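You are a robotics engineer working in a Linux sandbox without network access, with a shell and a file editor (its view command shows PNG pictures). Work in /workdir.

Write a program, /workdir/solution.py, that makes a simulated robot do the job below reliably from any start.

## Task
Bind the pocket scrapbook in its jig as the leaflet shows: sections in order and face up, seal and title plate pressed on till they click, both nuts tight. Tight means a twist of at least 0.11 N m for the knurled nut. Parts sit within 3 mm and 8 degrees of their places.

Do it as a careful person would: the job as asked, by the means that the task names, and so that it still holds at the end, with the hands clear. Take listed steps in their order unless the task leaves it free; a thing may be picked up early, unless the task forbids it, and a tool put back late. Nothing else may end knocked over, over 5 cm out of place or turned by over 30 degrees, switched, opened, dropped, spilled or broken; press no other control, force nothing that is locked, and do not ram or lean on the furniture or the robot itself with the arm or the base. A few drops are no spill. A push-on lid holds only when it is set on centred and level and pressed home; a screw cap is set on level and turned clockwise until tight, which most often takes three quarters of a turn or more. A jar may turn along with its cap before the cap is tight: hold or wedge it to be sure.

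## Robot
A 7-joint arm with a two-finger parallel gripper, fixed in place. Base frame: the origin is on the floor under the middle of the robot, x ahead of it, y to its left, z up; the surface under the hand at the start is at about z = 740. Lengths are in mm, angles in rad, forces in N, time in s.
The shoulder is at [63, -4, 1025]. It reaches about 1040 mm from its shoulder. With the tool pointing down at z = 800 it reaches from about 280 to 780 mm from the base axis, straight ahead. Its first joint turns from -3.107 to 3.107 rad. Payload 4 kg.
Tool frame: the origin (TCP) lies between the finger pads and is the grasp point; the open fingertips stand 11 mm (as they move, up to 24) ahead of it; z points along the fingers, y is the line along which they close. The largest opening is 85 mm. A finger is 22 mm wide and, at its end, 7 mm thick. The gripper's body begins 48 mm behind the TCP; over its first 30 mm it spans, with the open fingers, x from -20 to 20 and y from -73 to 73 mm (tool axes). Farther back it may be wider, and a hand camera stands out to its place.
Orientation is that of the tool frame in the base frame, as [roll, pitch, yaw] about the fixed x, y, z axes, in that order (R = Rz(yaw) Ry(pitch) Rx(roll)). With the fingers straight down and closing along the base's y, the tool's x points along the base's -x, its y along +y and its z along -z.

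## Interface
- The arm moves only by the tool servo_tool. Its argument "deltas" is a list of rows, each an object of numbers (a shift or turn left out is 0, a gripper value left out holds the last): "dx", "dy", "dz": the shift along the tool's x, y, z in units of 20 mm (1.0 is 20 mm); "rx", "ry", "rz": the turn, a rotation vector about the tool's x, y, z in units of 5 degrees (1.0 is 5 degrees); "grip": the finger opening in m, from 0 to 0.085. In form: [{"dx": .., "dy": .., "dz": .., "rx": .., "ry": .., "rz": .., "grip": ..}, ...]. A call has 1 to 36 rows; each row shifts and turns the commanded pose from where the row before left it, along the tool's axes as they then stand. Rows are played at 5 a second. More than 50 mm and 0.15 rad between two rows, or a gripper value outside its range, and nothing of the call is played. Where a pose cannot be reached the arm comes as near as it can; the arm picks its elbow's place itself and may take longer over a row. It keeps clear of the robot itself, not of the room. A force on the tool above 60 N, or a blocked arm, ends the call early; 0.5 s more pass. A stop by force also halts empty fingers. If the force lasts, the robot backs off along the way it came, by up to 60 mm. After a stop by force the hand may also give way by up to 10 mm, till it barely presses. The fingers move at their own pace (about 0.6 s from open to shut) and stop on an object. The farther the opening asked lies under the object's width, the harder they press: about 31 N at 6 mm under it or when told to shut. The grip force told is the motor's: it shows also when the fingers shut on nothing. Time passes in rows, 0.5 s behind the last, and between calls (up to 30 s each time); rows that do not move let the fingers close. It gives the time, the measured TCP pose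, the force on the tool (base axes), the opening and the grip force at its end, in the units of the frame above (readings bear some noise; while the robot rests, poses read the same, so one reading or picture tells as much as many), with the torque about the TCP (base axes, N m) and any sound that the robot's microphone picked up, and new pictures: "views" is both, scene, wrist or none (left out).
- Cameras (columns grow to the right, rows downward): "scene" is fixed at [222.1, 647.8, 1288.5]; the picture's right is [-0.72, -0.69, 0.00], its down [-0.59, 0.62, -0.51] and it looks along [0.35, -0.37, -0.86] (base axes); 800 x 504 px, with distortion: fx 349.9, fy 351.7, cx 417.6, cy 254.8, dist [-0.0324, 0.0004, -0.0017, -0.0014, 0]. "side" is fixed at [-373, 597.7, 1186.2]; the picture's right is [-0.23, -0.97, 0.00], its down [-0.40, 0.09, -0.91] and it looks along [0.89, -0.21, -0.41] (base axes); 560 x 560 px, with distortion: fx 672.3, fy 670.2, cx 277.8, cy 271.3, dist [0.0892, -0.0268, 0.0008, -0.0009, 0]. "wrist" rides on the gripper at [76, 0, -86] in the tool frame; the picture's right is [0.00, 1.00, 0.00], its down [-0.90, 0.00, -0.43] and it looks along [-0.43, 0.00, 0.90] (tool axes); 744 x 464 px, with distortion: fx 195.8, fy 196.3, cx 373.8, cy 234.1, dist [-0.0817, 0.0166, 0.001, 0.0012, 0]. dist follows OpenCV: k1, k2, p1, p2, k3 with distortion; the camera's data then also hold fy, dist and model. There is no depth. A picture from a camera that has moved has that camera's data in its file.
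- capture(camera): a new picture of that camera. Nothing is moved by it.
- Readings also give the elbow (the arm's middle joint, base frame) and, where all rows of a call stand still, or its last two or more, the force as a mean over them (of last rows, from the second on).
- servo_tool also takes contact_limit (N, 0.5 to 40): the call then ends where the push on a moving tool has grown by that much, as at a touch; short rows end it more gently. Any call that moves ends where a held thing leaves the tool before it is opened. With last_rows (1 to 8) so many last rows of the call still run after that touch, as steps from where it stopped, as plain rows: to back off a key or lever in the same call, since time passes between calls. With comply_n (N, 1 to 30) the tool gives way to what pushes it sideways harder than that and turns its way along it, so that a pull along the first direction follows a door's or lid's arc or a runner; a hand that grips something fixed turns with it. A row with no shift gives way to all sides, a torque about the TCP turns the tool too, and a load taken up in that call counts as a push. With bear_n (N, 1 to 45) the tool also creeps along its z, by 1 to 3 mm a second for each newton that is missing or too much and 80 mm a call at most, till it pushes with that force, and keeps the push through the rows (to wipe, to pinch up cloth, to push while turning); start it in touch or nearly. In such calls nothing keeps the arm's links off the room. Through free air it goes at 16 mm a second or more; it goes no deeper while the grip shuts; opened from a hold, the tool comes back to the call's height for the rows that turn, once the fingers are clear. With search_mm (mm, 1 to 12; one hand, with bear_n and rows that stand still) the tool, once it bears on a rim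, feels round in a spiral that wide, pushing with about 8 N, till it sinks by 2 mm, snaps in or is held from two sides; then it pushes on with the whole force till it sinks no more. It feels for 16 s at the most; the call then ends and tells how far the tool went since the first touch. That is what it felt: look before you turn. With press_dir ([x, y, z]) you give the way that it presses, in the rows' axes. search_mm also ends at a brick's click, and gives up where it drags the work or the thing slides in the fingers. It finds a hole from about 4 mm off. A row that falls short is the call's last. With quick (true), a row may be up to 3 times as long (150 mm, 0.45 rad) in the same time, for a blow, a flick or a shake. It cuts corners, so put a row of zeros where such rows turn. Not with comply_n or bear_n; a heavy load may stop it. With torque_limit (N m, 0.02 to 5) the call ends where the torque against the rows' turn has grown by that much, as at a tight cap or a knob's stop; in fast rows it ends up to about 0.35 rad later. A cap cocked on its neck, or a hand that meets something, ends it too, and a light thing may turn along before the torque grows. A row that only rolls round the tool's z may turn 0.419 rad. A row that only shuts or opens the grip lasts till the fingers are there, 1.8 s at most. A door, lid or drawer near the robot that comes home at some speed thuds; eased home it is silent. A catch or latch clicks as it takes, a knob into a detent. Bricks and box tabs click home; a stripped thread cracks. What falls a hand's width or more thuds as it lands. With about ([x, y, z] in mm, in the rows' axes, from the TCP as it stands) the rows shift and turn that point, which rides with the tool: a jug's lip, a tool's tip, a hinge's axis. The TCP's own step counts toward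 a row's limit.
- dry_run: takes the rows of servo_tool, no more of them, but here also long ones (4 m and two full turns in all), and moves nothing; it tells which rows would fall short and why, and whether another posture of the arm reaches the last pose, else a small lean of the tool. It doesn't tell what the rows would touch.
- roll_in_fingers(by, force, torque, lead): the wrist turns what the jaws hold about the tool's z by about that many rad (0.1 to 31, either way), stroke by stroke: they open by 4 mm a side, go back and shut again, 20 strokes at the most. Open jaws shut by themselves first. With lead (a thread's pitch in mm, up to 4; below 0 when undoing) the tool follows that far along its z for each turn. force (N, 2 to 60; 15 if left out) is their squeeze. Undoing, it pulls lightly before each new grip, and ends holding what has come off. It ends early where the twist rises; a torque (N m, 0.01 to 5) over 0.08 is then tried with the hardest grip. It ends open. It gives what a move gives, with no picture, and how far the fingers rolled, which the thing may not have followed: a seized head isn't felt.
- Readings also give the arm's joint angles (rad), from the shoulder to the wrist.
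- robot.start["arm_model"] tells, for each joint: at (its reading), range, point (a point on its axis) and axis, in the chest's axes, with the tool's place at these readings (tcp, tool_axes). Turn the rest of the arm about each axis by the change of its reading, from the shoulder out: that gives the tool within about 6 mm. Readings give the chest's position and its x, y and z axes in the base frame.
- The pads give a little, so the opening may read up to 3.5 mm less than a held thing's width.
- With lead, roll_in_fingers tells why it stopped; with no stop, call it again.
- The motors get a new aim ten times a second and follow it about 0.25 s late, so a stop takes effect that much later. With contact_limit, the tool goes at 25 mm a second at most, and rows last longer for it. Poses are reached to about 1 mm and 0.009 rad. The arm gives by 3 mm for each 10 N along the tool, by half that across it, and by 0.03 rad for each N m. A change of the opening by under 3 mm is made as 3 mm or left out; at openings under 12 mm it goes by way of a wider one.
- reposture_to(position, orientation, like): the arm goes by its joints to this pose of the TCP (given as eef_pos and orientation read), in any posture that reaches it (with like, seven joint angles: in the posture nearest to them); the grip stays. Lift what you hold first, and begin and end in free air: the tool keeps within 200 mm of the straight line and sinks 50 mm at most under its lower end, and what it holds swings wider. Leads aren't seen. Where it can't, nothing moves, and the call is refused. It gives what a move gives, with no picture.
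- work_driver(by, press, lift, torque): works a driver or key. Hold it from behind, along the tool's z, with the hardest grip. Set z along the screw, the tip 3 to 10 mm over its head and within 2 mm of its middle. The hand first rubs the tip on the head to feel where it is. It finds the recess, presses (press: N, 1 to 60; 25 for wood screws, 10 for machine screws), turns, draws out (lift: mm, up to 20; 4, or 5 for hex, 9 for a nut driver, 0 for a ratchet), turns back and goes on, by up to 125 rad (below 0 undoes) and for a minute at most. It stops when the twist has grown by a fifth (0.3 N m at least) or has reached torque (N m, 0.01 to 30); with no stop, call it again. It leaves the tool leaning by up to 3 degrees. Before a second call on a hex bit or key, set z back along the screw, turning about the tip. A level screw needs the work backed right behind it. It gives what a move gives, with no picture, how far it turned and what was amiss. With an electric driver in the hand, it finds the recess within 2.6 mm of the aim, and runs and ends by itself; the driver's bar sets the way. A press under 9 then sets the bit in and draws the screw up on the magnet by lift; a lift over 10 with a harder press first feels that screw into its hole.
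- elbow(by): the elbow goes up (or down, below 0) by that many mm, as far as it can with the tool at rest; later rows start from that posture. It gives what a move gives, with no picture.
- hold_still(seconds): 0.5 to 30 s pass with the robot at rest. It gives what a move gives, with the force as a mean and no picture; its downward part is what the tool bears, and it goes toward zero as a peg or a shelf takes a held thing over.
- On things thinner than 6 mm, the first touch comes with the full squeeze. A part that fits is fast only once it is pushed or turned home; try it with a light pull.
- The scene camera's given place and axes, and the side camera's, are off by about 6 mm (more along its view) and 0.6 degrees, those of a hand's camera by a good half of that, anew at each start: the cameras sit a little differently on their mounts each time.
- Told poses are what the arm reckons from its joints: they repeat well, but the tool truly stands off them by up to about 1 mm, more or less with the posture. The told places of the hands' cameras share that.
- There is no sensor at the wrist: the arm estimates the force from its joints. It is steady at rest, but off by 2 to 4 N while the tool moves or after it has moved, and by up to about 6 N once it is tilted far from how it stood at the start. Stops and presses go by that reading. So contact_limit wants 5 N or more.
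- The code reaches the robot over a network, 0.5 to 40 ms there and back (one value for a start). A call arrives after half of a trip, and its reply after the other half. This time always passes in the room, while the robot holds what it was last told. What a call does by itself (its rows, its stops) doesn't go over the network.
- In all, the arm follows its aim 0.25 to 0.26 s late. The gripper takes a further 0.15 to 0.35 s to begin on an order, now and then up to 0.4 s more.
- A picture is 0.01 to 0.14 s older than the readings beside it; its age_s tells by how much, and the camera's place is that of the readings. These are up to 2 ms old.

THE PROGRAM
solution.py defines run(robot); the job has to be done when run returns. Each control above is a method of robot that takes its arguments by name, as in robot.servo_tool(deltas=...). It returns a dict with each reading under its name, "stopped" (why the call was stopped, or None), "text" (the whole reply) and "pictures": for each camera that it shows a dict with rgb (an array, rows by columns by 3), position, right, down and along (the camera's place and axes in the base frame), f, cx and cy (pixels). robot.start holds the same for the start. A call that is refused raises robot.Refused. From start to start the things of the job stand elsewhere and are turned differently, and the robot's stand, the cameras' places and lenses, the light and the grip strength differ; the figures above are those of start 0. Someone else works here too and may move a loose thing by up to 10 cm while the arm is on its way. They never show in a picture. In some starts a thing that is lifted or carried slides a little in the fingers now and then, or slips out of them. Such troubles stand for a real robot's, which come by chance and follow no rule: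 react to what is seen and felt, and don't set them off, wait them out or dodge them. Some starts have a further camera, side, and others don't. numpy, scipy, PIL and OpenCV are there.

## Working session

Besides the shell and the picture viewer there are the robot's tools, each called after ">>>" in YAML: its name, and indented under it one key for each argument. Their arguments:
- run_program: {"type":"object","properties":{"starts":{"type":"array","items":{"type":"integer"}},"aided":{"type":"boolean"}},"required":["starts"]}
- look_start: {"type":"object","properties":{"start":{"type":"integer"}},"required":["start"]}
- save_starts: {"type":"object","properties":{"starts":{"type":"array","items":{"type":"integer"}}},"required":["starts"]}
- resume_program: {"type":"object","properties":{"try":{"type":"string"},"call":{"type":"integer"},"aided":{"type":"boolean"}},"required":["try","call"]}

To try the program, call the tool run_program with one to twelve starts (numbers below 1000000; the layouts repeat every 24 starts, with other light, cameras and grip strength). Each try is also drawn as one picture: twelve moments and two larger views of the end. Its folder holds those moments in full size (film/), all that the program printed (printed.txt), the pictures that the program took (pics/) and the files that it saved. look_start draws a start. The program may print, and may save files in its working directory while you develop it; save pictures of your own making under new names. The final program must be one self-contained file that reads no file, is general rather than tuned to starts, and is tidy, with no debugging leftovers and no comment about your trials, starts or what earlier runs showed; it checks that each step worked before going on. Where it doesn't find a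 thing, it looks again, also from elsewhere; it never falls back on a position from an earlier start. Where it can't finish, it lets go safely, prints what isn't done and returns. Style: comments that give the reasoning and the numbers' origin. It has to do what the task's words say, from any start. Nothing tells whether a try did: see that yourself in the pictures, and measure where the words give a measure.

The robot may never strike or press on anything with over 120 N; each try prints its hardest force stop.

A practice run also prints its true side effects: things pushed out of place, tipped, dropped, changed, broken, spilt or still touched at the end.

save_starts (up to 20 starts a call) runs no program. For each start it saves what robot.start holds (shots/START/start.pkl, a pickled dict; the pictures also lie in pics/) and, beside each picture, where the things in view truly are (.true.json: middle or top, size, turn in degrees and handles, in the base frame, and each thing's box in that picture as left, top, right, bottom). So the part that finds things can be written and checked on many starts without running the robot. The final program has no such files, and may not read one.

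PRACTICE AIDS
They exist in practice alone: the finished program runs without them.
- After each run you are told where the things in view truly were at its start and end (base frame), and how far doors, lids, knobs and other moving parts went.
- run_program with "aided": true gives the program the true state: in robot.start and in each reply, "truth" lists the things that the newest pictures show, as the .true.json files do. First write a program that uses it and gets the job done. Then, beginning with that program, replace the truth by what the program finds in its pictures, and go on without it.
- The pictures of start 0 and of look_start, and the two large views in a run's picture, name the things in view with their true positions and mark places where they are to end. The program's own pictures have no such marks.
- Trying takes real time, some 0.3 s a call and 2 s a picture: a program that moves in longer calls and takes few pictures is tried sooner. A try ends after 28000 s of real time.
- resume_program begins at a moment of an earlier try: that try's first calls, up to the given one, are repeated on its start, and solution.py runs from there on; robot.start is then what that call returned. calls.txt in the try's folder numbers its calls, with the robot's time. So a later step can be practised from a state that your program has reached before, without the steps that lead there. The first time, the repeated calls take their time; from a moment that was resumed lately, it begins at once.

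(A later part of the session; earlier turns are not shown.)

```bash
cd /workdir/dev && python t61.py 079_start308 93,94,99,100,107,115 3 0.85 && grep -n "^class Part" -A62 ../src/30_parts.py | head -110; grep -n "^class Section" -A30 ../src/30_parts.py;  grep -n "^class Board" -A30 ../src/30_parts.py
```

```text
65:class Part:
66-    """A kind of loose part: how it is seen and how it is held."""
67-
68-    name = ""
69-    half, thick = (0.0, 0.0), 0.0
70-    place = (0.0, 0.0)  # in the book's frame
71-    flat = None  # its outline from above
72-    step = 1.3  # mm a pixel when a picture is searched for it; about what the hand camera gives from 250 mm
73-    yaws = half_turn(3)  # 1.5 degrees off moves a board's corner by one such pixel
74-    flips = (0.0,)  # turns that the flat outline doesn't tell apart but the full shape does
75-    twins = (0.0,)  # turns that pictures from afar don't tell apart
76-    spins = (0.0,)  # turns that make no difference to the part at all
77-    least = 0.5  # the quality from which a fit is believed
78-    upset = ()  # its form when it has fallen the wrong way up
79-    lean = None  # of such a form: the turn (about the jaws' length, about their line) from which it falls back
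80-    perches = True  # whether it can come to rest on the book
81-    tipping_rolls = (0.2, 0.4, 0.6, 0.9)  # rad; a fit finds its way from half the step between them
82-    rests = ((RAILS, 2.0), (RACK_FLOOR, 1.5), (TABLE, 2.0))  # usual heights, and from how near each is taken as true
83-    sides = (math.pi / 2, -math.pi / 2)  # where the hand camera may point, in the part's frame
84-    grip_at = (0.0, 0.0)
85-    width = 0.0  # between the jaws
86-    slack = 7.0  # between each open jaw and the part
87-    tips = -4.5  # the fingertips' height over the part's underside, where there is room for that
88-    stands = 0.0  # what stands up from its top face
89-    shifts = (0.0,)  # of the grip along the jaws
90-    rolls = (0.0,)  # degrees by which the jaws may stand askew to the part's sides
91-    most_level_roll = 4.0  # for a part that lies level; one finger then stands 4 mm lower on a board than the other
92-    most_pitch, most_roll = 6.0, 2.0  # degrees that the hand may lean when it sets the part in the book
93-    most_shift = 12.0  # the gripper's links are 40 mm wide, and have to go between the posts
94-    sag = 15.0  # mm kept under it in carrying; it may slide 7 mm down the pads, and tip as much again
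95-
96-    @property
97-    def small(self):
98-        """One picture tells neither the distance nor the tilt of a small part."""
99-        return max(self.half) < 20
100-
101-    @property
102-    def spacing(self):
103-        """Sightings nearer together than this are of the same thing."""
104-        return max(min(self.half), 6.0)
105-
106-    def shape(self, eye):
107-        return self.flat.upper_rim(eye)
108-
109-    def shapes(self):
110-        return [self.shape]
111-
112-    def tint(self, view):
113-        return view
114-
115-    def likeness(self, view, pose):
116-        """From 0 to 1: whether the colours at this pose are the part's. Edges alone fit many things."""
117-        return 1.0
118-
119-    def wrong_side(self, views, pose):
120-        """Whether close pictures show the other side, where both have the same outline."""
121-        return False
122-
123-    def fit(self, views, guess, sigma, reaches=(5, 3, 2, 1.5)):
124-        tinted = [self.tint(view) for view in views]
125-        fit = max((Fit(tinted, shape, guess, sigma, reaches) for shape in self.shapes()), key=lambda fit: fit.support)
126-        fit.outlined = fit.support * min(1.0, fit.shown / 0.8)
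127-        fit.quality = fit.outlined * max(self.likeness(view, fit.pose) for view in views)
231:class Section(Part):
232-    half, thick, width = (27.0, 53.0), 4.4, 54.0
233-    flat = rectangle(half)
234-    flips = (0.0, math.pi)
235-    shifts = either_way(12, 24, 35, 45)
236-    rolls = either_way(2, 4, 8, 13, 19)
237-
238-    def __init__(self, name):
239-        self.name = name
240-
241-    def shape(self, eye):
242-        return self.flat.upper_rim(eye) + holes(POSTS[0, 0])
243-
244-    def likeness(self, view, pose):
245-        """A busy print can pass for holes, so the margin between the holes must also be plain."""
246-        rgb, seen, _ = view.plan(pose @ Pose((POSTS[0, 0], 0, 0)), (5, 26), 1.0)
247-        grey = np.log(np.maximum(rgb.mean(-1), 0) + 40)
248-        busy = np.abs(cv2.GaussianBlur(grey, (0, 0), 0.8) - cv2.GaussianBlur(grey, (0, 0), 3))
249-        pierced = max(np.abs(hole_contrast(view, pose, x, y)).max() for x, y, _ in POSTS)
250-        return ramp(busy[seen].mean() if seen.any() else 0.05, 0.2, 0.0) * ramp(pierced, -0.15, 0.25)
251-
252-    @staticmethod
253-    def printing(view, pose):
254-        """The page's fine detail, which a shadow's edge doesn't have: 0.015 at most on a back, and over 0.02 on a face."""
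255-        rgb, seen, _ = view.plan(pose @ Pose((7, 0, 0)), (15, 44), 1.0)
256-        seen &= rgb.min(-1) < 240  # glare wipes out any print
257-        grey = cv2.GaussianBlur(rgb.mean(-1), (0, 0), 0.6)
258-        paper = cv2.medianBlur(grey, 5)
259-        detail = np.abs(grey - paper) / np.maximum(paper + 40, 110)  # in deep shade the grain would pass for print
260-        return np.percentile(detail[seen], 90) if seen.mean() > 0.3 else math.nan
261-
```

View /workdir/view/a.png

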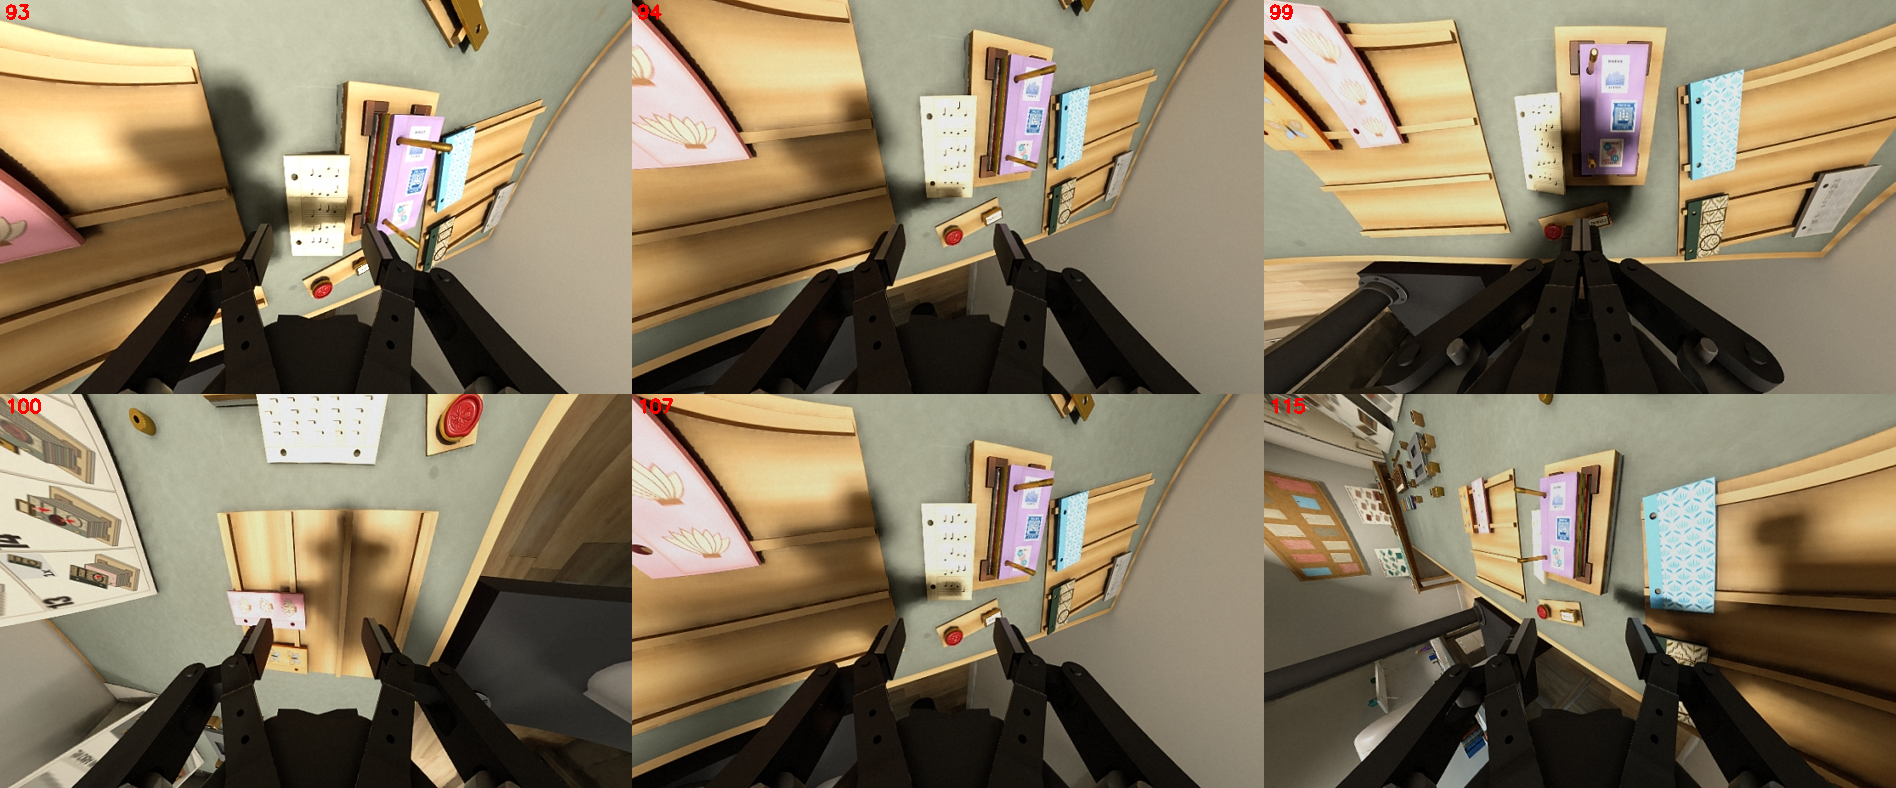

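```bash
cd /workdir && for f in runs/0[5-7]*_start*/log.txt; do n=$(grep -E "(grasp|DRAG) (.*section|front cover|brass).* t(1[0-9]|2[0-9]|3[0-9])\.[0-9]\)" $f | wc -l); if [ $n -gt 0 ]; then echo "== $f $n"; grep -E -A4 "(grasp|DRAG) (.*section|front cover|brass).* t(1[0-9]|2[0-9]|3[0-9])\.[0-9]\)" $f | grep -E "grasp|DRAG|grip|wiped|reach_down (True|False) \(" | cut -c1-150 | head -7; fi; done 2>/dev/null | head -120
```

```text
== runs/055_start249/log.txt 1
[636 c494 v163]  grasp brass strip (-132.8,40.7,761.7 y176.0 t11.3) side -90 lean [0. 0.] roll -1 cover 7.5 open 25 at [0. 0.] doubt 21.3
[644 c499 v163]   grip 6 6.4 [0.4, 1.8, 1.1]
[645 c500 v163]   grip 25 25.2 [0.1, 1.2, 1.9]
== runs/055_start250/log.txt 12
[519 c337 v118]  DRAG bus ticket section (-65.2,30.2,755.0 y-179.8 t25.9)
[532 c341 v118]   wiped [-35.4   35.31   0.  ] (-128.7,35.9,770.1 y78.4 t20.5) [1.0, -0.5, 9.3]
[556 c353 v121]  grasp bus ticket section (-65.5,30.6,755.6 y-180.0 t24.9) side -90 lean [  8. -15.] roll 6 cover 1.7 open 67 at [  0. -42.] doubt 12.
[561 c356 v121]   reach_down True (-65.5,30.6,755.6 y-180.0 t24.9) over goal 1.3
[585 c372 v125]  grasp bus ticket section (-70.9,29.6,754.2 y-179.9 t21.5) side -90 lean [0. 0.] roll 11 cover 1.8 open 68 at [-0. 24.] doubt 13.0
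[588 c374 v125]   reach_down False (-70.9,29.6,754.2 y-179.9 t21.5) over goal 2.0
[598 c381 v127]  grasp bus ticket section (-71.0,29.5,754.4 y-179.9 t21.2) side -90 lean [0. 0.] roll 11 cover 2.1 open 59 at [-0. 12.] doubt 12.6
== runs/070_start284/log.txt 1
[232 c158 v61]  grasp ledger section (79.1,-47.7,753.9 y2.7 t14.1) side 90 lean [-0. -3.] roll 49 cover 3.6 open 68 at [ -0. -46.] doubt 7.7
[236 c161 v61]   reach_down True (79.1,-47.7,753.9 y2.7 t14.1) over goal 0.8
[238 c162 v61]   grip 44 54.4 [1.5, -1.6, -0.1]
== runs/074_start290/log.txt 3
[868 c573 v167]  DRAG front cover (67.5,-31.5,753.8 y3.0 t26.6)
[880 c576 v167]   wiped [  3.36 -74.92   0.  ] (87.7,-100.6,777.2 y45.9 t0.7) [1.2, 3.1, 6.6]
[907 c586 v170]  grasp front cover (68.9,-87.6,752.6 y-6.7 t23.1) side 90 lean [-19.   3.] roll 41 cover 1.9 open 67 at [ -0. -11.] doubt 5.1
[913 c589 v170]   reach_down True (68.9,-87.6,752.6 y-6.7 t23.1) over goal 0.1
[914 c590 v170]   grip 43 43.1 [-1.1, -3.7, 13.2]
[916 c591 v170]   grip 67 67.5 [0.7, -2.0, 2.7]
[927 c598 v172]  grasp front cover (72.6,-87.7,752.6 y-7.7 t20.4) side 90 lean [-13.   0.] roll 42 cover 2.1 open 69 at [ -0. -24.] doubt 6.2
== runs/079_start308/log.txt 37
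[396 c260 v94]  grasp music section (-73.0,-30.3,755.0 y0.0 t21.4) side 90 lean [0. 0.] roll 28 cover 2.5 open 68 at [0. 0.] doubt 12.6
[401 c263 v94]   reach_down True (-73.0,-30.3,755.0 y0.0 t21.4) over goal 2.5
[402 c264 v94]   grip 44 44.3 [-1.8, -0.7, -1.3]
[403 c265 v94]   grip 68 68.5 [-2.0, 1.2, -3.5]
[413 c272 v96]  grasp music section (-71.9,-30.8,754.6 y0.0 t21.3) side 90 lean [0. 0.] roll 29 cover 2.2 open 68 at [ -0. -12.] doubt 11.4
[417 c275 v96]   reach_down True (-71.9,-30.8,754.6 y0.0 t21.3) over goal 2.2
[418 c276 v96]   grip 44 44.3 [0.1, -1.6, -0.5]
```

```bash
cd /workdir && cat src/20_arm.py | sed -n 60,160p; cat src/40_book.py | sed -n 1,75p; cat /tmp/m.py; cat dev/resume.py
```

```text
class Arm:
    """The controls in terms of poses. aim is the commanded pose, from which the next rows count."""

    def __init__(self, robot):
        self.robot = robot
        self.mount = np.zeros(6)
        self.clicked = False
        self.read(robot.start)
        self.aim = self.pose

    def read(self, reply):
        self.reply = reply
        self.pose = Pose(reply["eef_pos"], Rotation.from_euler("xyz", reply["orientation"]).as_matrix())
        self.opening, self.stopped = reply["opening"], reply.get("stopped") or ""
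        self.strained = "out of reach" in reply.get("text", "")
        sounds = "".join(line for line in reply.get("text", "").splitlines() if line.startswith("heard"))
        self.clicked |= "snap" in sounds or "click" in sounds

    def rows(self, poses):
        rows = []
        for before, after in zip([self.aim] + poses, poses):
            step = np.r_[before.local(after.p) / ROW_MM, turn_vector(before.R.T @ after.R) / ROW_RAD]
            rows.append(dict(zip(("dx", "dy", "dz", "rx", "ry", "rz"), map(float, step))))
        return rows

    def play(self, poses, grip=None, **options):
        """Runs one row a pose. True if it ended at a touch that it was told to feel for."""
        far = not options and max(np.linalg.norm(pose.p - self.aim.p) for pose in poses) > 60
        count = 6 if far and max(pose.tilt for pose in poses) > 0.15 else MOST_ROWS
        for first in range(0, len(poses), count):
            if far:
                self.raise_elbow()
            part = poses[first:first + count]
            rows = self.rows(part)
            if grip is not None:
                rows[0]["grip"] = float(np.clip(grip, 0, 85)) / 1000
            self.read(self.robot.servo_tool(deltas=rows, **options))
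            self.aim = self.commanded([self.aim] + part, options)
            if self.stopped and options and "left the tool" not in self.stopped:
                return True
            if self.stopped or (self.strained and not alike(self.pose, part[-1], 5, 0.05)):
                raise Setback(self.stopped or "the arm can't get there")
        return False

    def swivel(self):
        """The angle by which the elbow stands aside from its highest place."""
        axis = unit(self.pose((0, 0, -WRIST_TO_TCP)) - SHOULDER)
        aside, elbow = unit(np.cross(UP, axis)), self.reply["elbow"] - SHOULDER
        return math.atan2(elbow @ aside, elbow @ np.cross(axis, aside))

    def raise_elbow(self):
        """The elbow drifts aside when the hand leans at long reach, and then the wrist's joints run out."""
        for _ in range(4):
            if abs(self.swivel()) > 0.35:  # what MOST_WRIST_ROLL leaves to spare
                self.read(self.robot.elbow(by=100))

    def flipped(self):
        """Whether the wrist has bent over backward, as it may while the hand leans far."""
        return self.reply["joint angles"][5] < 0

    def straighten(self, toward=None):
        """Goes into the plain posture, with the elbow up and the wrist unrolled: where it is, or toward a point."""
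        toward, (swung, leant, *_, rolled) = self.pose.p if toward is None else toward, self.reply["joint angles"]
        here, away = bearing(self.pose.p - SHOULDER), bearing(toward - SHOULDER)
        # Each is the TCP's bearing, distance and height from the shoulder, the tool's pitch, and the joints' angles.
        # An upper arm that leans back would sweep round into the robot's camera pole, so it is set upright first.
        upright = (here, 270, -45, 0.0, (swung, 0.0, wrap(swung - here), 2.1, 0.0, 1.04, rolled))
        stretched = (away, 515, 240, -1.24, (away, -0.2, 0.0, 2.0, 0.0, 0.1, 0.0))  # the way back for a flipped wrist
        plain = (away, np.clip(level_gap(toward, SHOULDER), 400, 500), -40, 0.0, (away, 0.3, 0.0, 1.5, 0.0, 1.3, 0.0))
        for angle, out, up, pitch, joints in [upright] * bool(leant < -0.2) + [stretched] * bool(self.flipped()) + [plain]:
            place, yaw = SHOULDER + out * heading(angle) + up * UP, wrap(angle + joints[-1])
            with contextlib.suppress(self.robot.Refused):
                self.read(self.robot.reposture_to(position=place.tolist(), orientation=[math.pi, pitch, float(yaw)],
                                                  like=list(map(float, joints))))
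                self.aim = self.pose

    def commanded(self, poses, options):
        """Where the robot counts on from after a call along these poses."""
        if "row's line" in self.stopped:
            path = [pose for a, b in zip(poses, poses[1:]) for pose in between(a, b, 0.2)]
            return min(path, key=lambda pose: np.linalg.norm(pose.p - self.pose.p))
        last, gap = poses[-1], np.linalg.norm(poses[-1].p - self.pose.p)
        if "contact_limit" in options and gap > HELD_BACK and not (self.stopped or self.strained):
            return last
        if self.stopped or "bear_n" in options or gap > 5:
            return self.pose
        # The readings scatter about the commanded pose; leaning toward them keeps small errors from adding up.
        return last.nudged(0.4 * np.r_[self.pose.p - last.p, turn_vector(self.pose.R @ last.R.T)])

    def move(self, *goals, step=35.0, **options):
        """Goes through the goals, step mm a row, and rests for a row so that a picture shows the last pose."""
        poses = [self.aim]
        for goal in goals:
            poses += map(drawn_in, between(poses[-1], goal, step))
        return self.play(poses[1:] + poses[-1:], **options)

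    def feel(self, goal, step=3.0):
        """Goes slowly up or down to the goal; True if something was met. In the last 5 mm that only holds it back."""
        return self.move(goal, step=step, contact_limit=TOUCH) or abs(self.pose.p[2] - goal.p[2]) > HELD_BACK



# ---------------------------------------------------------------- the book in its jig

class Book:
    """pose is the middle of the back cover's underside; it has 0.6 mm of play in the jig."""

    def __init__(self, pose):
        self.pose = pose
        self.layers = []  # what lies on the posts, from the back cover up
        self.emblems = []
        self.nuts = []  # the posts that have one

    @property
    def top(self):
        return sum(part.thick for part in self.layers)

    def stand_at(self, pose):
        self.pose = Pose.level(at_height(pose.p, JIG_TOP), pose.yaw)

    def seat(self, part):
        """Where the part goes next."""
        place = POSTS[len(self.nuts), :2] if part is NUT else part.place
        return self.pose @ Pose((*place, self.top + part.thick))

    def height_at(self, points, margin=0.0):
        """The top of the jig or the book, widened by margin, under each point; 0 beside them."""
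        x, y, _ = np.moveaxis(self.pose.local(points), -1, 0)
        wide, long = np.abs(x) - margin, np.abs(y) - margin
        tops = [JIG_TOP * ((wide < 50) & (long < 75)),
                (JIG_TOP + BRACKET_HEIGHT) * ((wide < 37) & (long < 63) & (np.abs(y) + margin > 36))]
        if self.layers:
            boards = sum(part.thick for part in self.layers if part is not STRIP)
            tops.append((JIG_TOP + boards) * ((wide < 28) & (long < 54)))
            tops += [(JIG_TOP + boards + part.thick) * (np.abs(x - part.place[0]) < part.half[0] + margin)
                     * (np.abs(y - part.place[1]) < part.half[1] + margin)
                     for part in self.emblems + [STRIP] * (STRIP in self.layers)]
            tops += [(JIG_TOP + POST_HEIGHT) * (np.hypot(x - px, y - py) < margin + (8 if k < len(self.nuts) else 2.5))
                     for k, (px, py, _) in enumerate(POSTS)]
        return np.max(tops, 0)

    def stack_shape(self, eye):
        """The posts count most; what lies on them may be half a millimetre off."""
        outlines = [posts_shape(eye, self.top + 1, POST_HEIGHT - 5)]
        for layer in range(len(self.layers) - 1 - (self.layers[-1] is STRIP), len(self.layers)):
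            part = self.layers[layer]
            origin = np.array([*part.place, sum(p.thick for p in self.layers[:layer + 1])])
            rim = part.board(eye - origin) if part is BACK else rectangle(part.half).upper_rim(eye - origin)
            outlines.append(rim.moved(origin, 0.4))
        return joined(outlines)

    def shape(self, eye):
        """The book with as much of the jig as it doesn't hide."""
        jig = jig_shape(eye)
        if not self.layers:
            return jig
        middles = jig.points.mean(1)
        sight = (eye - middles) / (eye[2] - middles[:, 2:])
        passing = middles + sight * (np.linspace(6, max(self.top, 6), 8)[:, None, None] - middles[:, 2:])
        hidden = ((np.abs(passing[..., 0]) < 29) & (np.abs(passing[..., 1]) < 55)).any(0)
        return jig.only(~hidden).moved(0, 0.15) + self.stack_shape(eye)

    def fit(self, views, guess):
        return Fit(views, self.shape, guess, (3, 3, 0.7, 0.001, 0.001, 0.05))

    def bears_out(self, fit):
        """Whether a fit shows the book about where it was. Stray edges give a support of 0.35 at the most."""
        return fit.support > 0.5 and alike(fit.pose, self.pose, 3.5, 0.04)

    def search(self, views):
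        """The best fit within 200 mm of where it stood."""
        outlines = [(JIG_PLATE + JIG_BRACKETS if self.top < 15 else JIG_PLATE, 1.0)]
        outlines += [(rectangle(BACK.half), self.top)] * bool(self.layers)
        guesses, yaws = [self.pose], self.pose.yaw + half_turn(3) - math.pi / 2
        for view, (outline, height) in itertools.product(views, outlines):
def _main(robot):
    CAP[0]=45; t=robot.start['time_s']
    if t>400:
        job=_resume(robot,'074_start295/state378.pkl'); st=job.stock
        st.tracks(PLATE).clear(); st.disturbed.add(PLATE); st.last_seen=job.arm.pose@Pose((0,0,20)); st.last_seen=Pose.level(st.last_seen.p,st.layout.yaw)
        job.recover(); return _steps(job,(job.press_on,PLATE))
    job=_resume(robot,'074_start289/state17.pkl'); st=job.stock; st.disturbed.add(BACK)
    if t<80:
        D=[json.loads(l) for l in open('/workdir/runs/074_start289/data.jsonl')]
        h=[d for d in D if d['kind']=='held'][0]; j=json.load(open('/workdir/runs/074_start289/'+h['view']+'.json'))
        tool=Pose(j['eef'],Rotation.from_euler('xyz',j['ori']).as_matrix()); pose=Pose(np.array(h['p']),np.array(h['R']))
        job.grasp=Grasp(BACK,0.0,0,0,0,5.1); job.held=job.seen=tool.inverse()@pose; job.track=Track(pose)
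        st.note_bare(job.arm.look())
    else:
        st.last_seen=st.layout@Pose.level((-400,64,-15),math.pi)
    _steps(job,(job.lay_back_cover,))


# ---- dev harness: goes on from a saved state
def _resume(robot,path):
    job=_load('/workdir/runs/'+path,robot); _J[0]=job
    for p in (BACK,STRIP,PLATE,SEAL,NUT,*BOARDS): job.stock.others.setdefault(p.upset[0],[])
    job.arm.read(robot.hold_still(seconds=0.5)); job.arm.aim=job.arm.pose
    return job
def _lost(job,part,at):
    job.stock.tracks(part).clear() if part is not NUT else None
    job.stock.disturbed.add(part); job.stock.last_seen=job.stock.layout@Pose.level(at[:3],at[3])
def _steps(job,*steps):
    for s in steps:
        t=job.attempt(*s); log('RESULT',t); print(t)
    job.withdraw()
def run(robot):
    try: _main(robot)
    except TooLong: log('TOO LONG'); print('too long')
    except Exception: log(traceback.format_exc()); print('EXCEPTION')
```

```bash
cd /workdir && grep -E "grasp|DRAG|grip|wiped|reach_down (True|False) \(|==" runs/055_start250/log.txt | awk '/^\[519/{f=1} f' | cut -c1-150 | head -50; grep -E "grasp|DRAG|grip|wiped|reach_down (True|False) \(|==" runs/074_start290/log.txt | awk '/^\[868/{f=1} f' | cut -c1-150 | head -16; echo; for f in runs/0[4-7]*_start*/log.txt; do grep -E -A12 "DRAG (.*section|front cover|back|brass)" $f | grep -E "DRAG|wiped|locate" | cut -c1-110 | head -3 | sed "s|^|$(basename $(dirname $f)) |"; done 2>/dev/null | head -60
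```

```text
[519 c337 v118]  DRAG bus ticket section (-65.2,30.2,755.0 y-179.8 t25.9)
[532 c341 v118]   wiped [-35.4   35.31   0.  ] (-128.7,35.9,770.1 y78.4 t20.5) [1.0, -0.5, 9.3]
[556 c353 v121]  grasp bus ticket section (-65.5,30.6,755.6 y-180.0 t24.9) side -90 lean [  8. -15.] roll 6 cover 1.7 open 67 at [  0. -42.] doubt 12.
[561 c356 v121]   reach_down True (-65.5,30.6,755.6 y-180.0 t24.9) over goal 1.3
[585 c372 v125]  grasp bus ticket section (-70.9,29.6,754.2 y-179.9 t21.5) side -90 lean [0. 0.] roll 11 cover 1.8 open 68 at [-0. 24.] doubt 13.0
[588 c374 v125]   reach_down False (-70.9,29.6,754.2 y-179.9 t21.5) over goal 2.0
[598 c381 v127]  grasp bus ticket section (-71.0,29.5,754.4 y-179.9 t21.2) side -90 lean [0. 0.] roll 11 cover 2.1 open 59 at [-0. 12.] doubt 12.6
[603 c384 v127]   reach_down True (-71.0,29.5,754.4 y-179.9 t21.2) over goal 1.3
[604 c385 v127]   grip 44 44.8 [-0.9, -0.1, -0.3]
[606 c386 v127]   grip 59 59.5 [-0.4, 0.2, -1.8]
[615 c392 v129]  DRAG bus ticket section (-66.8,29.9,755.4 y179.9 t23.9)
[624 c395 v129]   wiped [ 0.08 25.    0.  ] (-99.0,47.9,772.0 y78.3 t0.2) [-2.3, -3.3, 5.6]
[648 c405 v133]  DRAG bus ticket section (-66.8,30.2,754.9 y-179.9 t23.5)
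[659 c408 v133]   wiped [-50.     0.06   0.  ] (-115.3,-1.9,767.6 y78.5 t0.4) [3.1, 2.3, 6.9]
[688 c421 v137]  grasp bus ticket section (-67.2,30.0,755.1 y180.0 t23.4) side -90 lean [ 2. -3.] roll 9 cover 1.8 open 68 at [  0. -44.] doubt 21.4
[692 c424 v137]   reach_down True (-67.2,30.0,755.1 y180.0 t23.4) over goal 1.6
[694 c425 v137]   grip 44 44.0 [0.3, -1.0, 0.8]
[695 c426 v137]   grip 68 68.0 [0.8, -1.6, -3.2]
[710 c435 v139]  grasp bus ticket section (-72.0,29.6,754.3 y-179.4 t21.3) side -90 lean [0. 0.] roll 11 cover 1.8 open 68 at [0. 0.] doubt 20.4
[713 c437 v139]   reach_down False (-72.0,29.6,754.3 y-179.4 t21.3) over goal -1.8
[724 c444 v141]  grasp bus ticket section (-72.1,29.9,754.8 y-179.4 t21.5) side -90 lean [0. 0.] roll 11 cover 2.3 open 68 at [-0. 24.] doubt 17.8
[727 c446 v141]   reach_down False (-72.1,29.9,754.8 y-179.4 t21.5) over goal -1.5
[736 c452 v143]  DRAG bus ticket section (-71.9,29.8,754.2 y-179.4 t21.5)
[748 c455 v143]   wiped [70.08 71.34  0.  ] (-88.1,129.1,764.1 y79.1 t0.0) [-6.2, -3.6, 9.6]
[794 c479 v149]  grasp bus ticket section (-73.4,43.7,754.6 y-178.1 t21.4) side -90 lean [0. 0.] roll 12 cover 2.1 open 68 at [0. 0.] doubt 15.8
[798 c482 v149]   reach_down True (-73.4,43.7,754.6 y-178.1 t21.4) over goal 2.3
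[800 c483 v149]   grip 44 44.0 [2.3, -0.2, -0.8]
[801 c484 v149]   grip 68 68.0 [2.0, -0.2, -0.9]
[815 c494 v151]  grasp bus ticket section (-73.6,43.7,754.5 y-178.1 t21.9) side -90 lean [0. 0.] roll 12 cover 1.8 open 68 at [-0. 24.] doubt 16.4
[818 c496 v151]   reach_down False (-73.6,43.7,754.5 y-178.1 t21.9) over goal -1.6
[868 c573 v167]  DRAG front cover (67.5,-31.5,753.8 y3.0 t26.6)
[880 c576 v167]   wiped [  3.36 -74.92   0.  ] (87.7,-100.6,777.2 y45.9 t0.7) [1.2, 3.1, 6.6]
[907 c586 v170]  grasp front cover (68.9,-87.6,752.6 y-6.7 t23.1) side 90 lean [-19.   3.] roll 41 cover 1.9 open 67 at [ -0. -11.] doubt 5.1
[913 c589 v170]   reach_down True (68.9,-87.6,752.6 y-6.7 t23.1) over goal 0.1
[914 c590 v170]   grip 43 43.1 [-1.1, -3.7, 13.2]
[916 c591 v170]   grip 67 67.5 [0.7, -2.0, 2.7]
[927 c598 v172]  grasp front cover (72.6,-87.7,752.6 y-7.7 t20.4) side 90 lean [-13.   0.] roll 42 cover 2.1 open 69 at [ -0. -24.] doubt 6.2
[932 c601 v172]   reach_down True (72.6,-87.7,752.6 y-7.7 t20.4) over goal 1.1
[934 c602 v172]   grip 45 42.3 [-1.2, -3.7, 11.2]
[936 c603 v172]   grip 69 69.2 [0.1, -2.2, 1.8]
[960 c613 v175]  grasp front cover (78.0,-89.2,742.9 y-3.8 t0.0) side 90 lean [0. 0.] roll 46 cover 2.4 open 70 at [ -0. -12.] doubt 7.2
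[965 c616 v175]   reach_down True (78.0,-89.2,742.9 y-3.8 t0.0) over goal 0.6
[966 c617 v175]   grip 46 46.5 [0.9, -2.6, 5.8]
[968 c618 v175]   grip 70 70.3 [0.7, -3.6, 1.0]
[977 c624 v177]  DRAG front cover (77.8,-88.7,742.7 y-4.3 t0.0)
[984 c629 v179]  grasp front cover (77.7,-88.9,742.9 y-4.3 t0.0) side 90 lean [0. 0.] roll 45 cover 2.4 open 70 at [ -0. -12.] doubt 12.6

055_start242 [394 c278 v86]  DRAG postage section (288.2,101.1,755.2 y14.1 t0.0)
055_start242 [409 c283 v86]   wiped [-48.59 -11.8    0.  ] (242.2,88.7,781.5 y41.2 t31.3) [4.5, 0.3, 10.5]
055_start242 [429 c293 v89]   locate q 0.84 (250.1,90.0,755.2 y13.0 t0.1) from (250.4,90.0,754.9 y13.1 t1.1)
055_start250 [519 c337 v118]  DRAG bus ticket section (-65.2,30.2,755.0 y-179.8 t25.9)
055_start250 [532 c341 v118]   wiped [-35.4   35.31   0.  ] (-128.7,35.9,770.1 y78.4 t20.5) [1.0, -0.5, 9.3]
055_start250 [550 c350 v121]   locate q 0.91 (-65.5,30.6,755.6 y-180.0 t24.9) from (-65.4,30.5,755.6 y-179.9 t25.2)
055_start251 [361 c248 v85]  DRAG postage section (335.0,40.5,755.9 y9.1 t0.0)
055_start251 [378 c258 v85]   wiped [-24.78  -3.33   0.  ] (312.1,35.9,784.2 y38.8 t31.0) [5.7, -1.3, 7.4]
055_start251 [402 c272 v88]   locate q 0.9 (316.8,37.7,755.7 y8.4 t0.1) from (316.9,37.8,755.1 y8.4 t1.2)
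057_start250 [748 c538 v23]  DRAG brass strip (20.6,182.6,742.9 y-74.5 t0.0)
057_start250 [758 c542 v23]   wiped [-12.35 -21.74   0.  ] (27.4,166.6,769.0 y74.4 t20.9) [4.8, 4.4, 7.3]
057_start250 [769 c551 v26]   locate q 0.89 (25.8,166.9,743.0 y-75.4 t0.0) from (25.7,166.7,742.4 y-75.4 t0.5)
060_start266 [321 c226 v75]  DRAG postage section (287.8,99.9,755.3 y14.2 t0.0)
060_start266 [338 c234 v75]   wiped [-48.48 -12.22   0.  ] (242.3,86.7,781.6 y41.1 t30.9) [5.8, -1.5, 9.7]
060_start266 [357 c246 v78]   locate q 0.9 (248.8,87.1,755.3 y12.9 t0.1) from (248.8,87.5,754.2 y13.2 t1.2)
070_start275 [313 c221 v81]  DRAG postage section (335.1,40.7,755.5 y9.1 t0.0)
070_start275 [326 c226 v81]   wiped [-24.79  -3.27   0.  ] (314.8,37.6,781.5 y39.1 t31.4) [3.3, 1.5, 6.9]
070_start275 [346 c238 v84]   locate q 0.88 (316.0,38.2,755.4 y8.9 t0.0) from (316.2,38.1,754.3 y9.2 t2.1)
074_start290 [400 c283 v88]  DRAG postage section (288.1,101.0,755.2 y14.2 t0.0)
074_start290 [414 c288 v88]   wiped [-48.55 -11.97   0.  ] (241.0,88.1,781.6 y41.5 t31.0) [4.5, -0.2, 9.1]
074_start290 [434 c298 v91]   locate q 0.82 (250.0,90.3,755.2 y13.5 t0.1) from (250.1,90.3,754.8 y13.8 t1.5)
079_start299 [320 c218 v78]  DRAG postage section (334.4,40.5,755.4 y9.3 t0.0)
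079_start299 [332 c223 v78]   wiped [-24.78  -3.32   0.  ] (312.6,35.1,781.8 y38.7 t31.3) [5.9, 1.9, 8.1]
079_start299 [351 c233 v81]   locate q 0.88 (316.8,36.7,755.2 y8.9 t0.1) from (317.0,36.7,755.0 y9.1 t0.7)
079_start300 [434 c291 v106]  DRAG overturned moth section (-79.2,-0.7,744.5 y-179.7 t0.0)
079_start300 [444 c294 v106]   wiped [-0.11 25.    0.  ] (-95.7,16.0,768.6 y83.7 t0.1) [-1.8, -1.7, 8.4]
079_start300 [458 c302 v109]   locate q 0.5 (-187.5,-76.1,757.5 y-93.9 t2.9) from (-187.7,-75.9,759.5 y-93.7 t3.8)
079_start308 [442 c292 v100]  DRAG music section (-72.0,-30.9,753.9 y0.0 t21.2)
079_start308 [450 c295 v100]   wiped [-25.     0.05   0.  ] (-110.5,-30.3,770.4 y60.9 t0.4) [1.2, -2.9, 2.4]
079_start308 [465 c304 v103]   locate q 0.53 (-193.9,-37.1,756.1 y-87.0 t8.0) from (-194.2,-36.2,760.4 y-87.1 t5.7)
```

```bash
cd /workdir && cp -r src /tmp/src_079 && sed -n 117,135p src/10_camera.py && sed -n 1,58p src/20_arm.py && grep -n "def short_of" -A4 src/60_job.py && grep -n "def underside" -A8 src/30_parts.py | head -30 && grep -A14 "DRAG overturned moth" runs/079_start300/log.txt | cut -c1-170
```

```text
def hand_hulls(opening):
    """Convex pieces that cover the gripper, in the tool frame: body, then pad, back and links of each finger."""
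    tip, half = fingertip(opening), opening / 2
    hulls = [np.vstack([box_corners((-16, 16), (-35, 35), (-49,)), box_corners((-38, 38), (-45, 45), (-75, -100))])]
    for side in (-1, 1):
        def span(x, inner, outer, *zs):
            return box_corners((-x, x), (side * inner, side * outer), zs)

        knuckle = span(14, half + 6, half + 16, tip - 38)
        hulls += [span(11, half, half + 7.5, tip, tip - 38), np.vstack([span(8, half + 6, half + 10, tip - 8), knuckle]),
                  np.vstack([knuckle, span(19, half + 5, half + 22, tip - 50), span(20, 8, 64 + half / 4, -62, -90)])]
    return hulls


class View:
    """One picture and its camera. mount is the found error of the hand camera's told pose, in its own axes."""

    def __init__(self, picture, mount=np.zeros(6), tool=None, opening=0.0):
        self.rgb = np.asarray(picture["rgb"], np.float32)


# ---------------------------------------------------------------- the arm

ROW_MM, ROW_RAD = 20.0, math.radians(5)  # servo_tool's units
MOST_ROWS = 36
SHOULDER = np.array([60.0, 0.0, 1025.0])
WRIST_TO_TCP = 309.5  # from the arm's model, as is the 735 mm of upper arm and forearm together
CAMERA_ON_HAND = np.array([76.0, 0.0, -86.0])
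REACH = 720.0  # shoulder to wrist, with the elbow still a little bent
MOST_WRIST_ROLL = math.radians(150)  # the last joint ends at 175 degrees
TOUCH = 6.0  # N; the force reading errs by up to 4 N while the arm moves
HELD_BACK = 2.5  # mm; a free arm ends within half of this of its aim


class Setback(Exception):
    """A step went wrong in a way that another try may mend."""


class Missing(Setback):
    """A part is nowhere to be seen."""


def downward(angle):
    """Tool axes with the fingers straight down and the camera's side (tool x) at this angle."""
    return np.c_[heading(angle), np.cross(-UP, heading(angle)), -UP]


def stance(pose):
    """A tool pose's roll against the direction away from the shoulder, and its lean in its own axes."""
    axis = np.cross(-UP, pose.R[:, 2])
    lean = unit(axis) * math.atan2(np.linalg.norm(axis), -pose.R[2, 2])
    upright = turn(-lean) @ pose.R
    return wrap(bearing(upright[:, 0]) - bearing(pose.p - SHOULDER)), lean @ upright


def in_reach(tool):
    wrist = tool((0, 0, -WRIST_TO_TCP))
    return (np.linalg.norm(wrist - SHOULDER) <= REACH and level_gap(wrist, SHOULDER) > 230
            and abs(stance(tool)[0]) < MOST_WRIST_ROLL - 0.3 * tool.tilt)


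def drawn_in(tool):
    """The same pose, shifted level toward the shoulder as far as it takes to reach it."""
    wrist = tool((0, 0, -WRIST_TO_TCP)) - SHOULDER
    excess = math.hypot(*wrist[:2]) - math.sqrt((REACH + 5) ** 2 - wrist[2] ** 2)
    return tool.shifted(-max(excess, 0.0) * unit(at_height(wrist, 0)))


def between(a, b, step):
    """Poses along the straight line from a to b. The hand rolls the way round that the last joint allows."""
    (roll_a, lean_a), (roll_b, lean_b) = stance(a), stance(b)
    first = roll_a + bearing(a.p - SHOULDER)
    roll = roll_b - roll_a + wrap(bearing(b.p - SHOULDER) - bearing(a.p - SHOULDER))
    swing = abs(roll) + np.linalg.norm(lean_b - lean_a)
    count = max(1, math.ceil(max(np.linalg.norm(b.p - a.p) / step, swing / 0.13)))  # a row turns 0.15 rad at most
    return [Pose(a.p + s * (b.p - a.p), downward(first + s * roll) @ turn(lean_a + s * (lean_b - lean_a)))
            for s in np.arange(1, count + 1) / count]
625:    def short_of(self, seated):
626-        return self.arm.pose.p[2] - seated.p[2]
627-
628-    def lay_back_cover(self):
629-        arm, book = self.arm, self.book
226:    def underside(self, inset=0.0):
227-        xs, ys = (np.linspace(inset - reach, reach - inset, math.ceil(reach / 2) + 1) for reach in self.half)
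228-        return box_corners(xs, ys, (-self.thick,))
229-
230-
231-class Section(Part):
232-    half, thick, width = (27.0, 53.0), 4.4, 54.0
233-    flat = rectangle(half)
234-    flips = (0.0, math.pi)
[434 c291 v106]  DRAG overturned moth section (-79.2,-0.7,744.5 y-179.7 t0.0)
[442 c293 v106]   feel drag True above goal 12.1 side [0.18 0.22] F [-2.0, 1.7, 1.7]
[444 c294 v106]   wiped [-0.11 25.    0.  ] (-95.7,16.0,768.6 y83.7 t0.1) [-1.8, -1.7, 8.4]
[450 c298 v107]   note moth section [('(-251.8,-0.6,755.4 y-2.9 t0.7)', 0.95), ('(-187.2,-74.5,762.0 y-93.8 t3.3)', 0.59)]
[454 c300 v108]   note moth section [('(-251.8,-0.6,755.4 y-2.9 t0.7)', 0.95), ('(-187.7,-75.9,759.5 y-93.7 t3.8)', 0.62)]
[458 c302 v109]   locate q 0.5 (-187.5,-76.1,757.5 y-93.9 t2.9) from (-187.7,-75.9,759.5 y-93.7 t3.8)
[465 c305 v110]   note moth section [('(-251.8,-0.6,755.4 y-2.9 t0.7)', 0.95), ('(-90.3,12.3,744.8 y-179.8 t0.9)', 0.9), ('(-187.5,-76.1,757.5 y-93.9 t2.9)', 0.62)]
[465 c305 v110]   note overturned moth section [('(-90.3,12.3,744.8 y-179.8 t0.9)', 0.9), ('(-182.5,-60.8,768.8 y-89.9 t6.0)', 0.56)]
[478 c307 v111]   note overturned moth section [('(-90.1,12.2,744.6 y-179.7 t0.2)', 0.91)]
[482 c309 v112]   locate q 0.91 (-90.2,12.2,744.5 y-179.7 t0.0) from (-90.1,12.2,744.6 y-179.7 t0.2)
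[482 c309 v112]  DRAG overturned moth section (-90.2,12.2,744.5 y-179.7 t0.0)
[491 c311 v112]   feel drag True above goal 12.1 side [-0.78 -0.24] F [-0.4, 1.5, -0.8]
[494 c312 v112]   wiped [35.22 35.49  0.  ] (-90.9,61.7,768.7 y84.9 t0.1) [-3.4, -1.7, 8.5]
[500 c316 v113]   note overturned moth section [('(-188.7,-74.5,760.5 y-93.9 t0.2)', 0.58)]
[505 c318 v114]   note overturned moth section [('(-188.4,-75.4,760.9 y-93.7 t6.1)', 0.6)]
[509 c320 v115]   locate q 0.51 (-188.0,-76.2,756.0 y-93.8 t3.4) from (-188.4,-75.4,760.9 y-93.7 t6.1)
[511 c321 v115]  grasp moth section (-188.0,-76.2,756.0 y-93.8 t3.4) side 90 lean [0. 0.] roll -102 cover 2.4 open 68 at [0. 0.] doubt 20.0
[516 c324 v115]   feel reach_down True above goal 7.2 side [-0.02 -0.61] F [0.6, 0.7, 1.2]
[517 c325 v115]   reach_down True (-188.0,-76.2,756.0 y-93.8 t3.4) over goal -0.7
[518 c326 v115]   grip 44 44.9 [-0.7, 2.0, 3.9]
[519 c327 v115]   grip 68 68.8 [-1.4, 2.9, 0.6]
[523 c331 v116]   note overturned moth section [('(-186.9,-72.2,760.2 y-93.8 t7.8)', 0.6)]
[527 c333 v117]   locate q 0.52 (-187.0,-73.2,756.3 y-93.6 t11.1) from (-186.9,-72.2,760.2 y-93.8 t7.8)
[536 c336 v118]   note overturned moth section []
[542 c338 v119]   note overturned moth section [('(-314.5,-63.1,755.7 y-93.6 t0.7)', 0.65), ('(-190.8,-70.4,759.5 y-93.7 t0.7)', 0.6)]
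```

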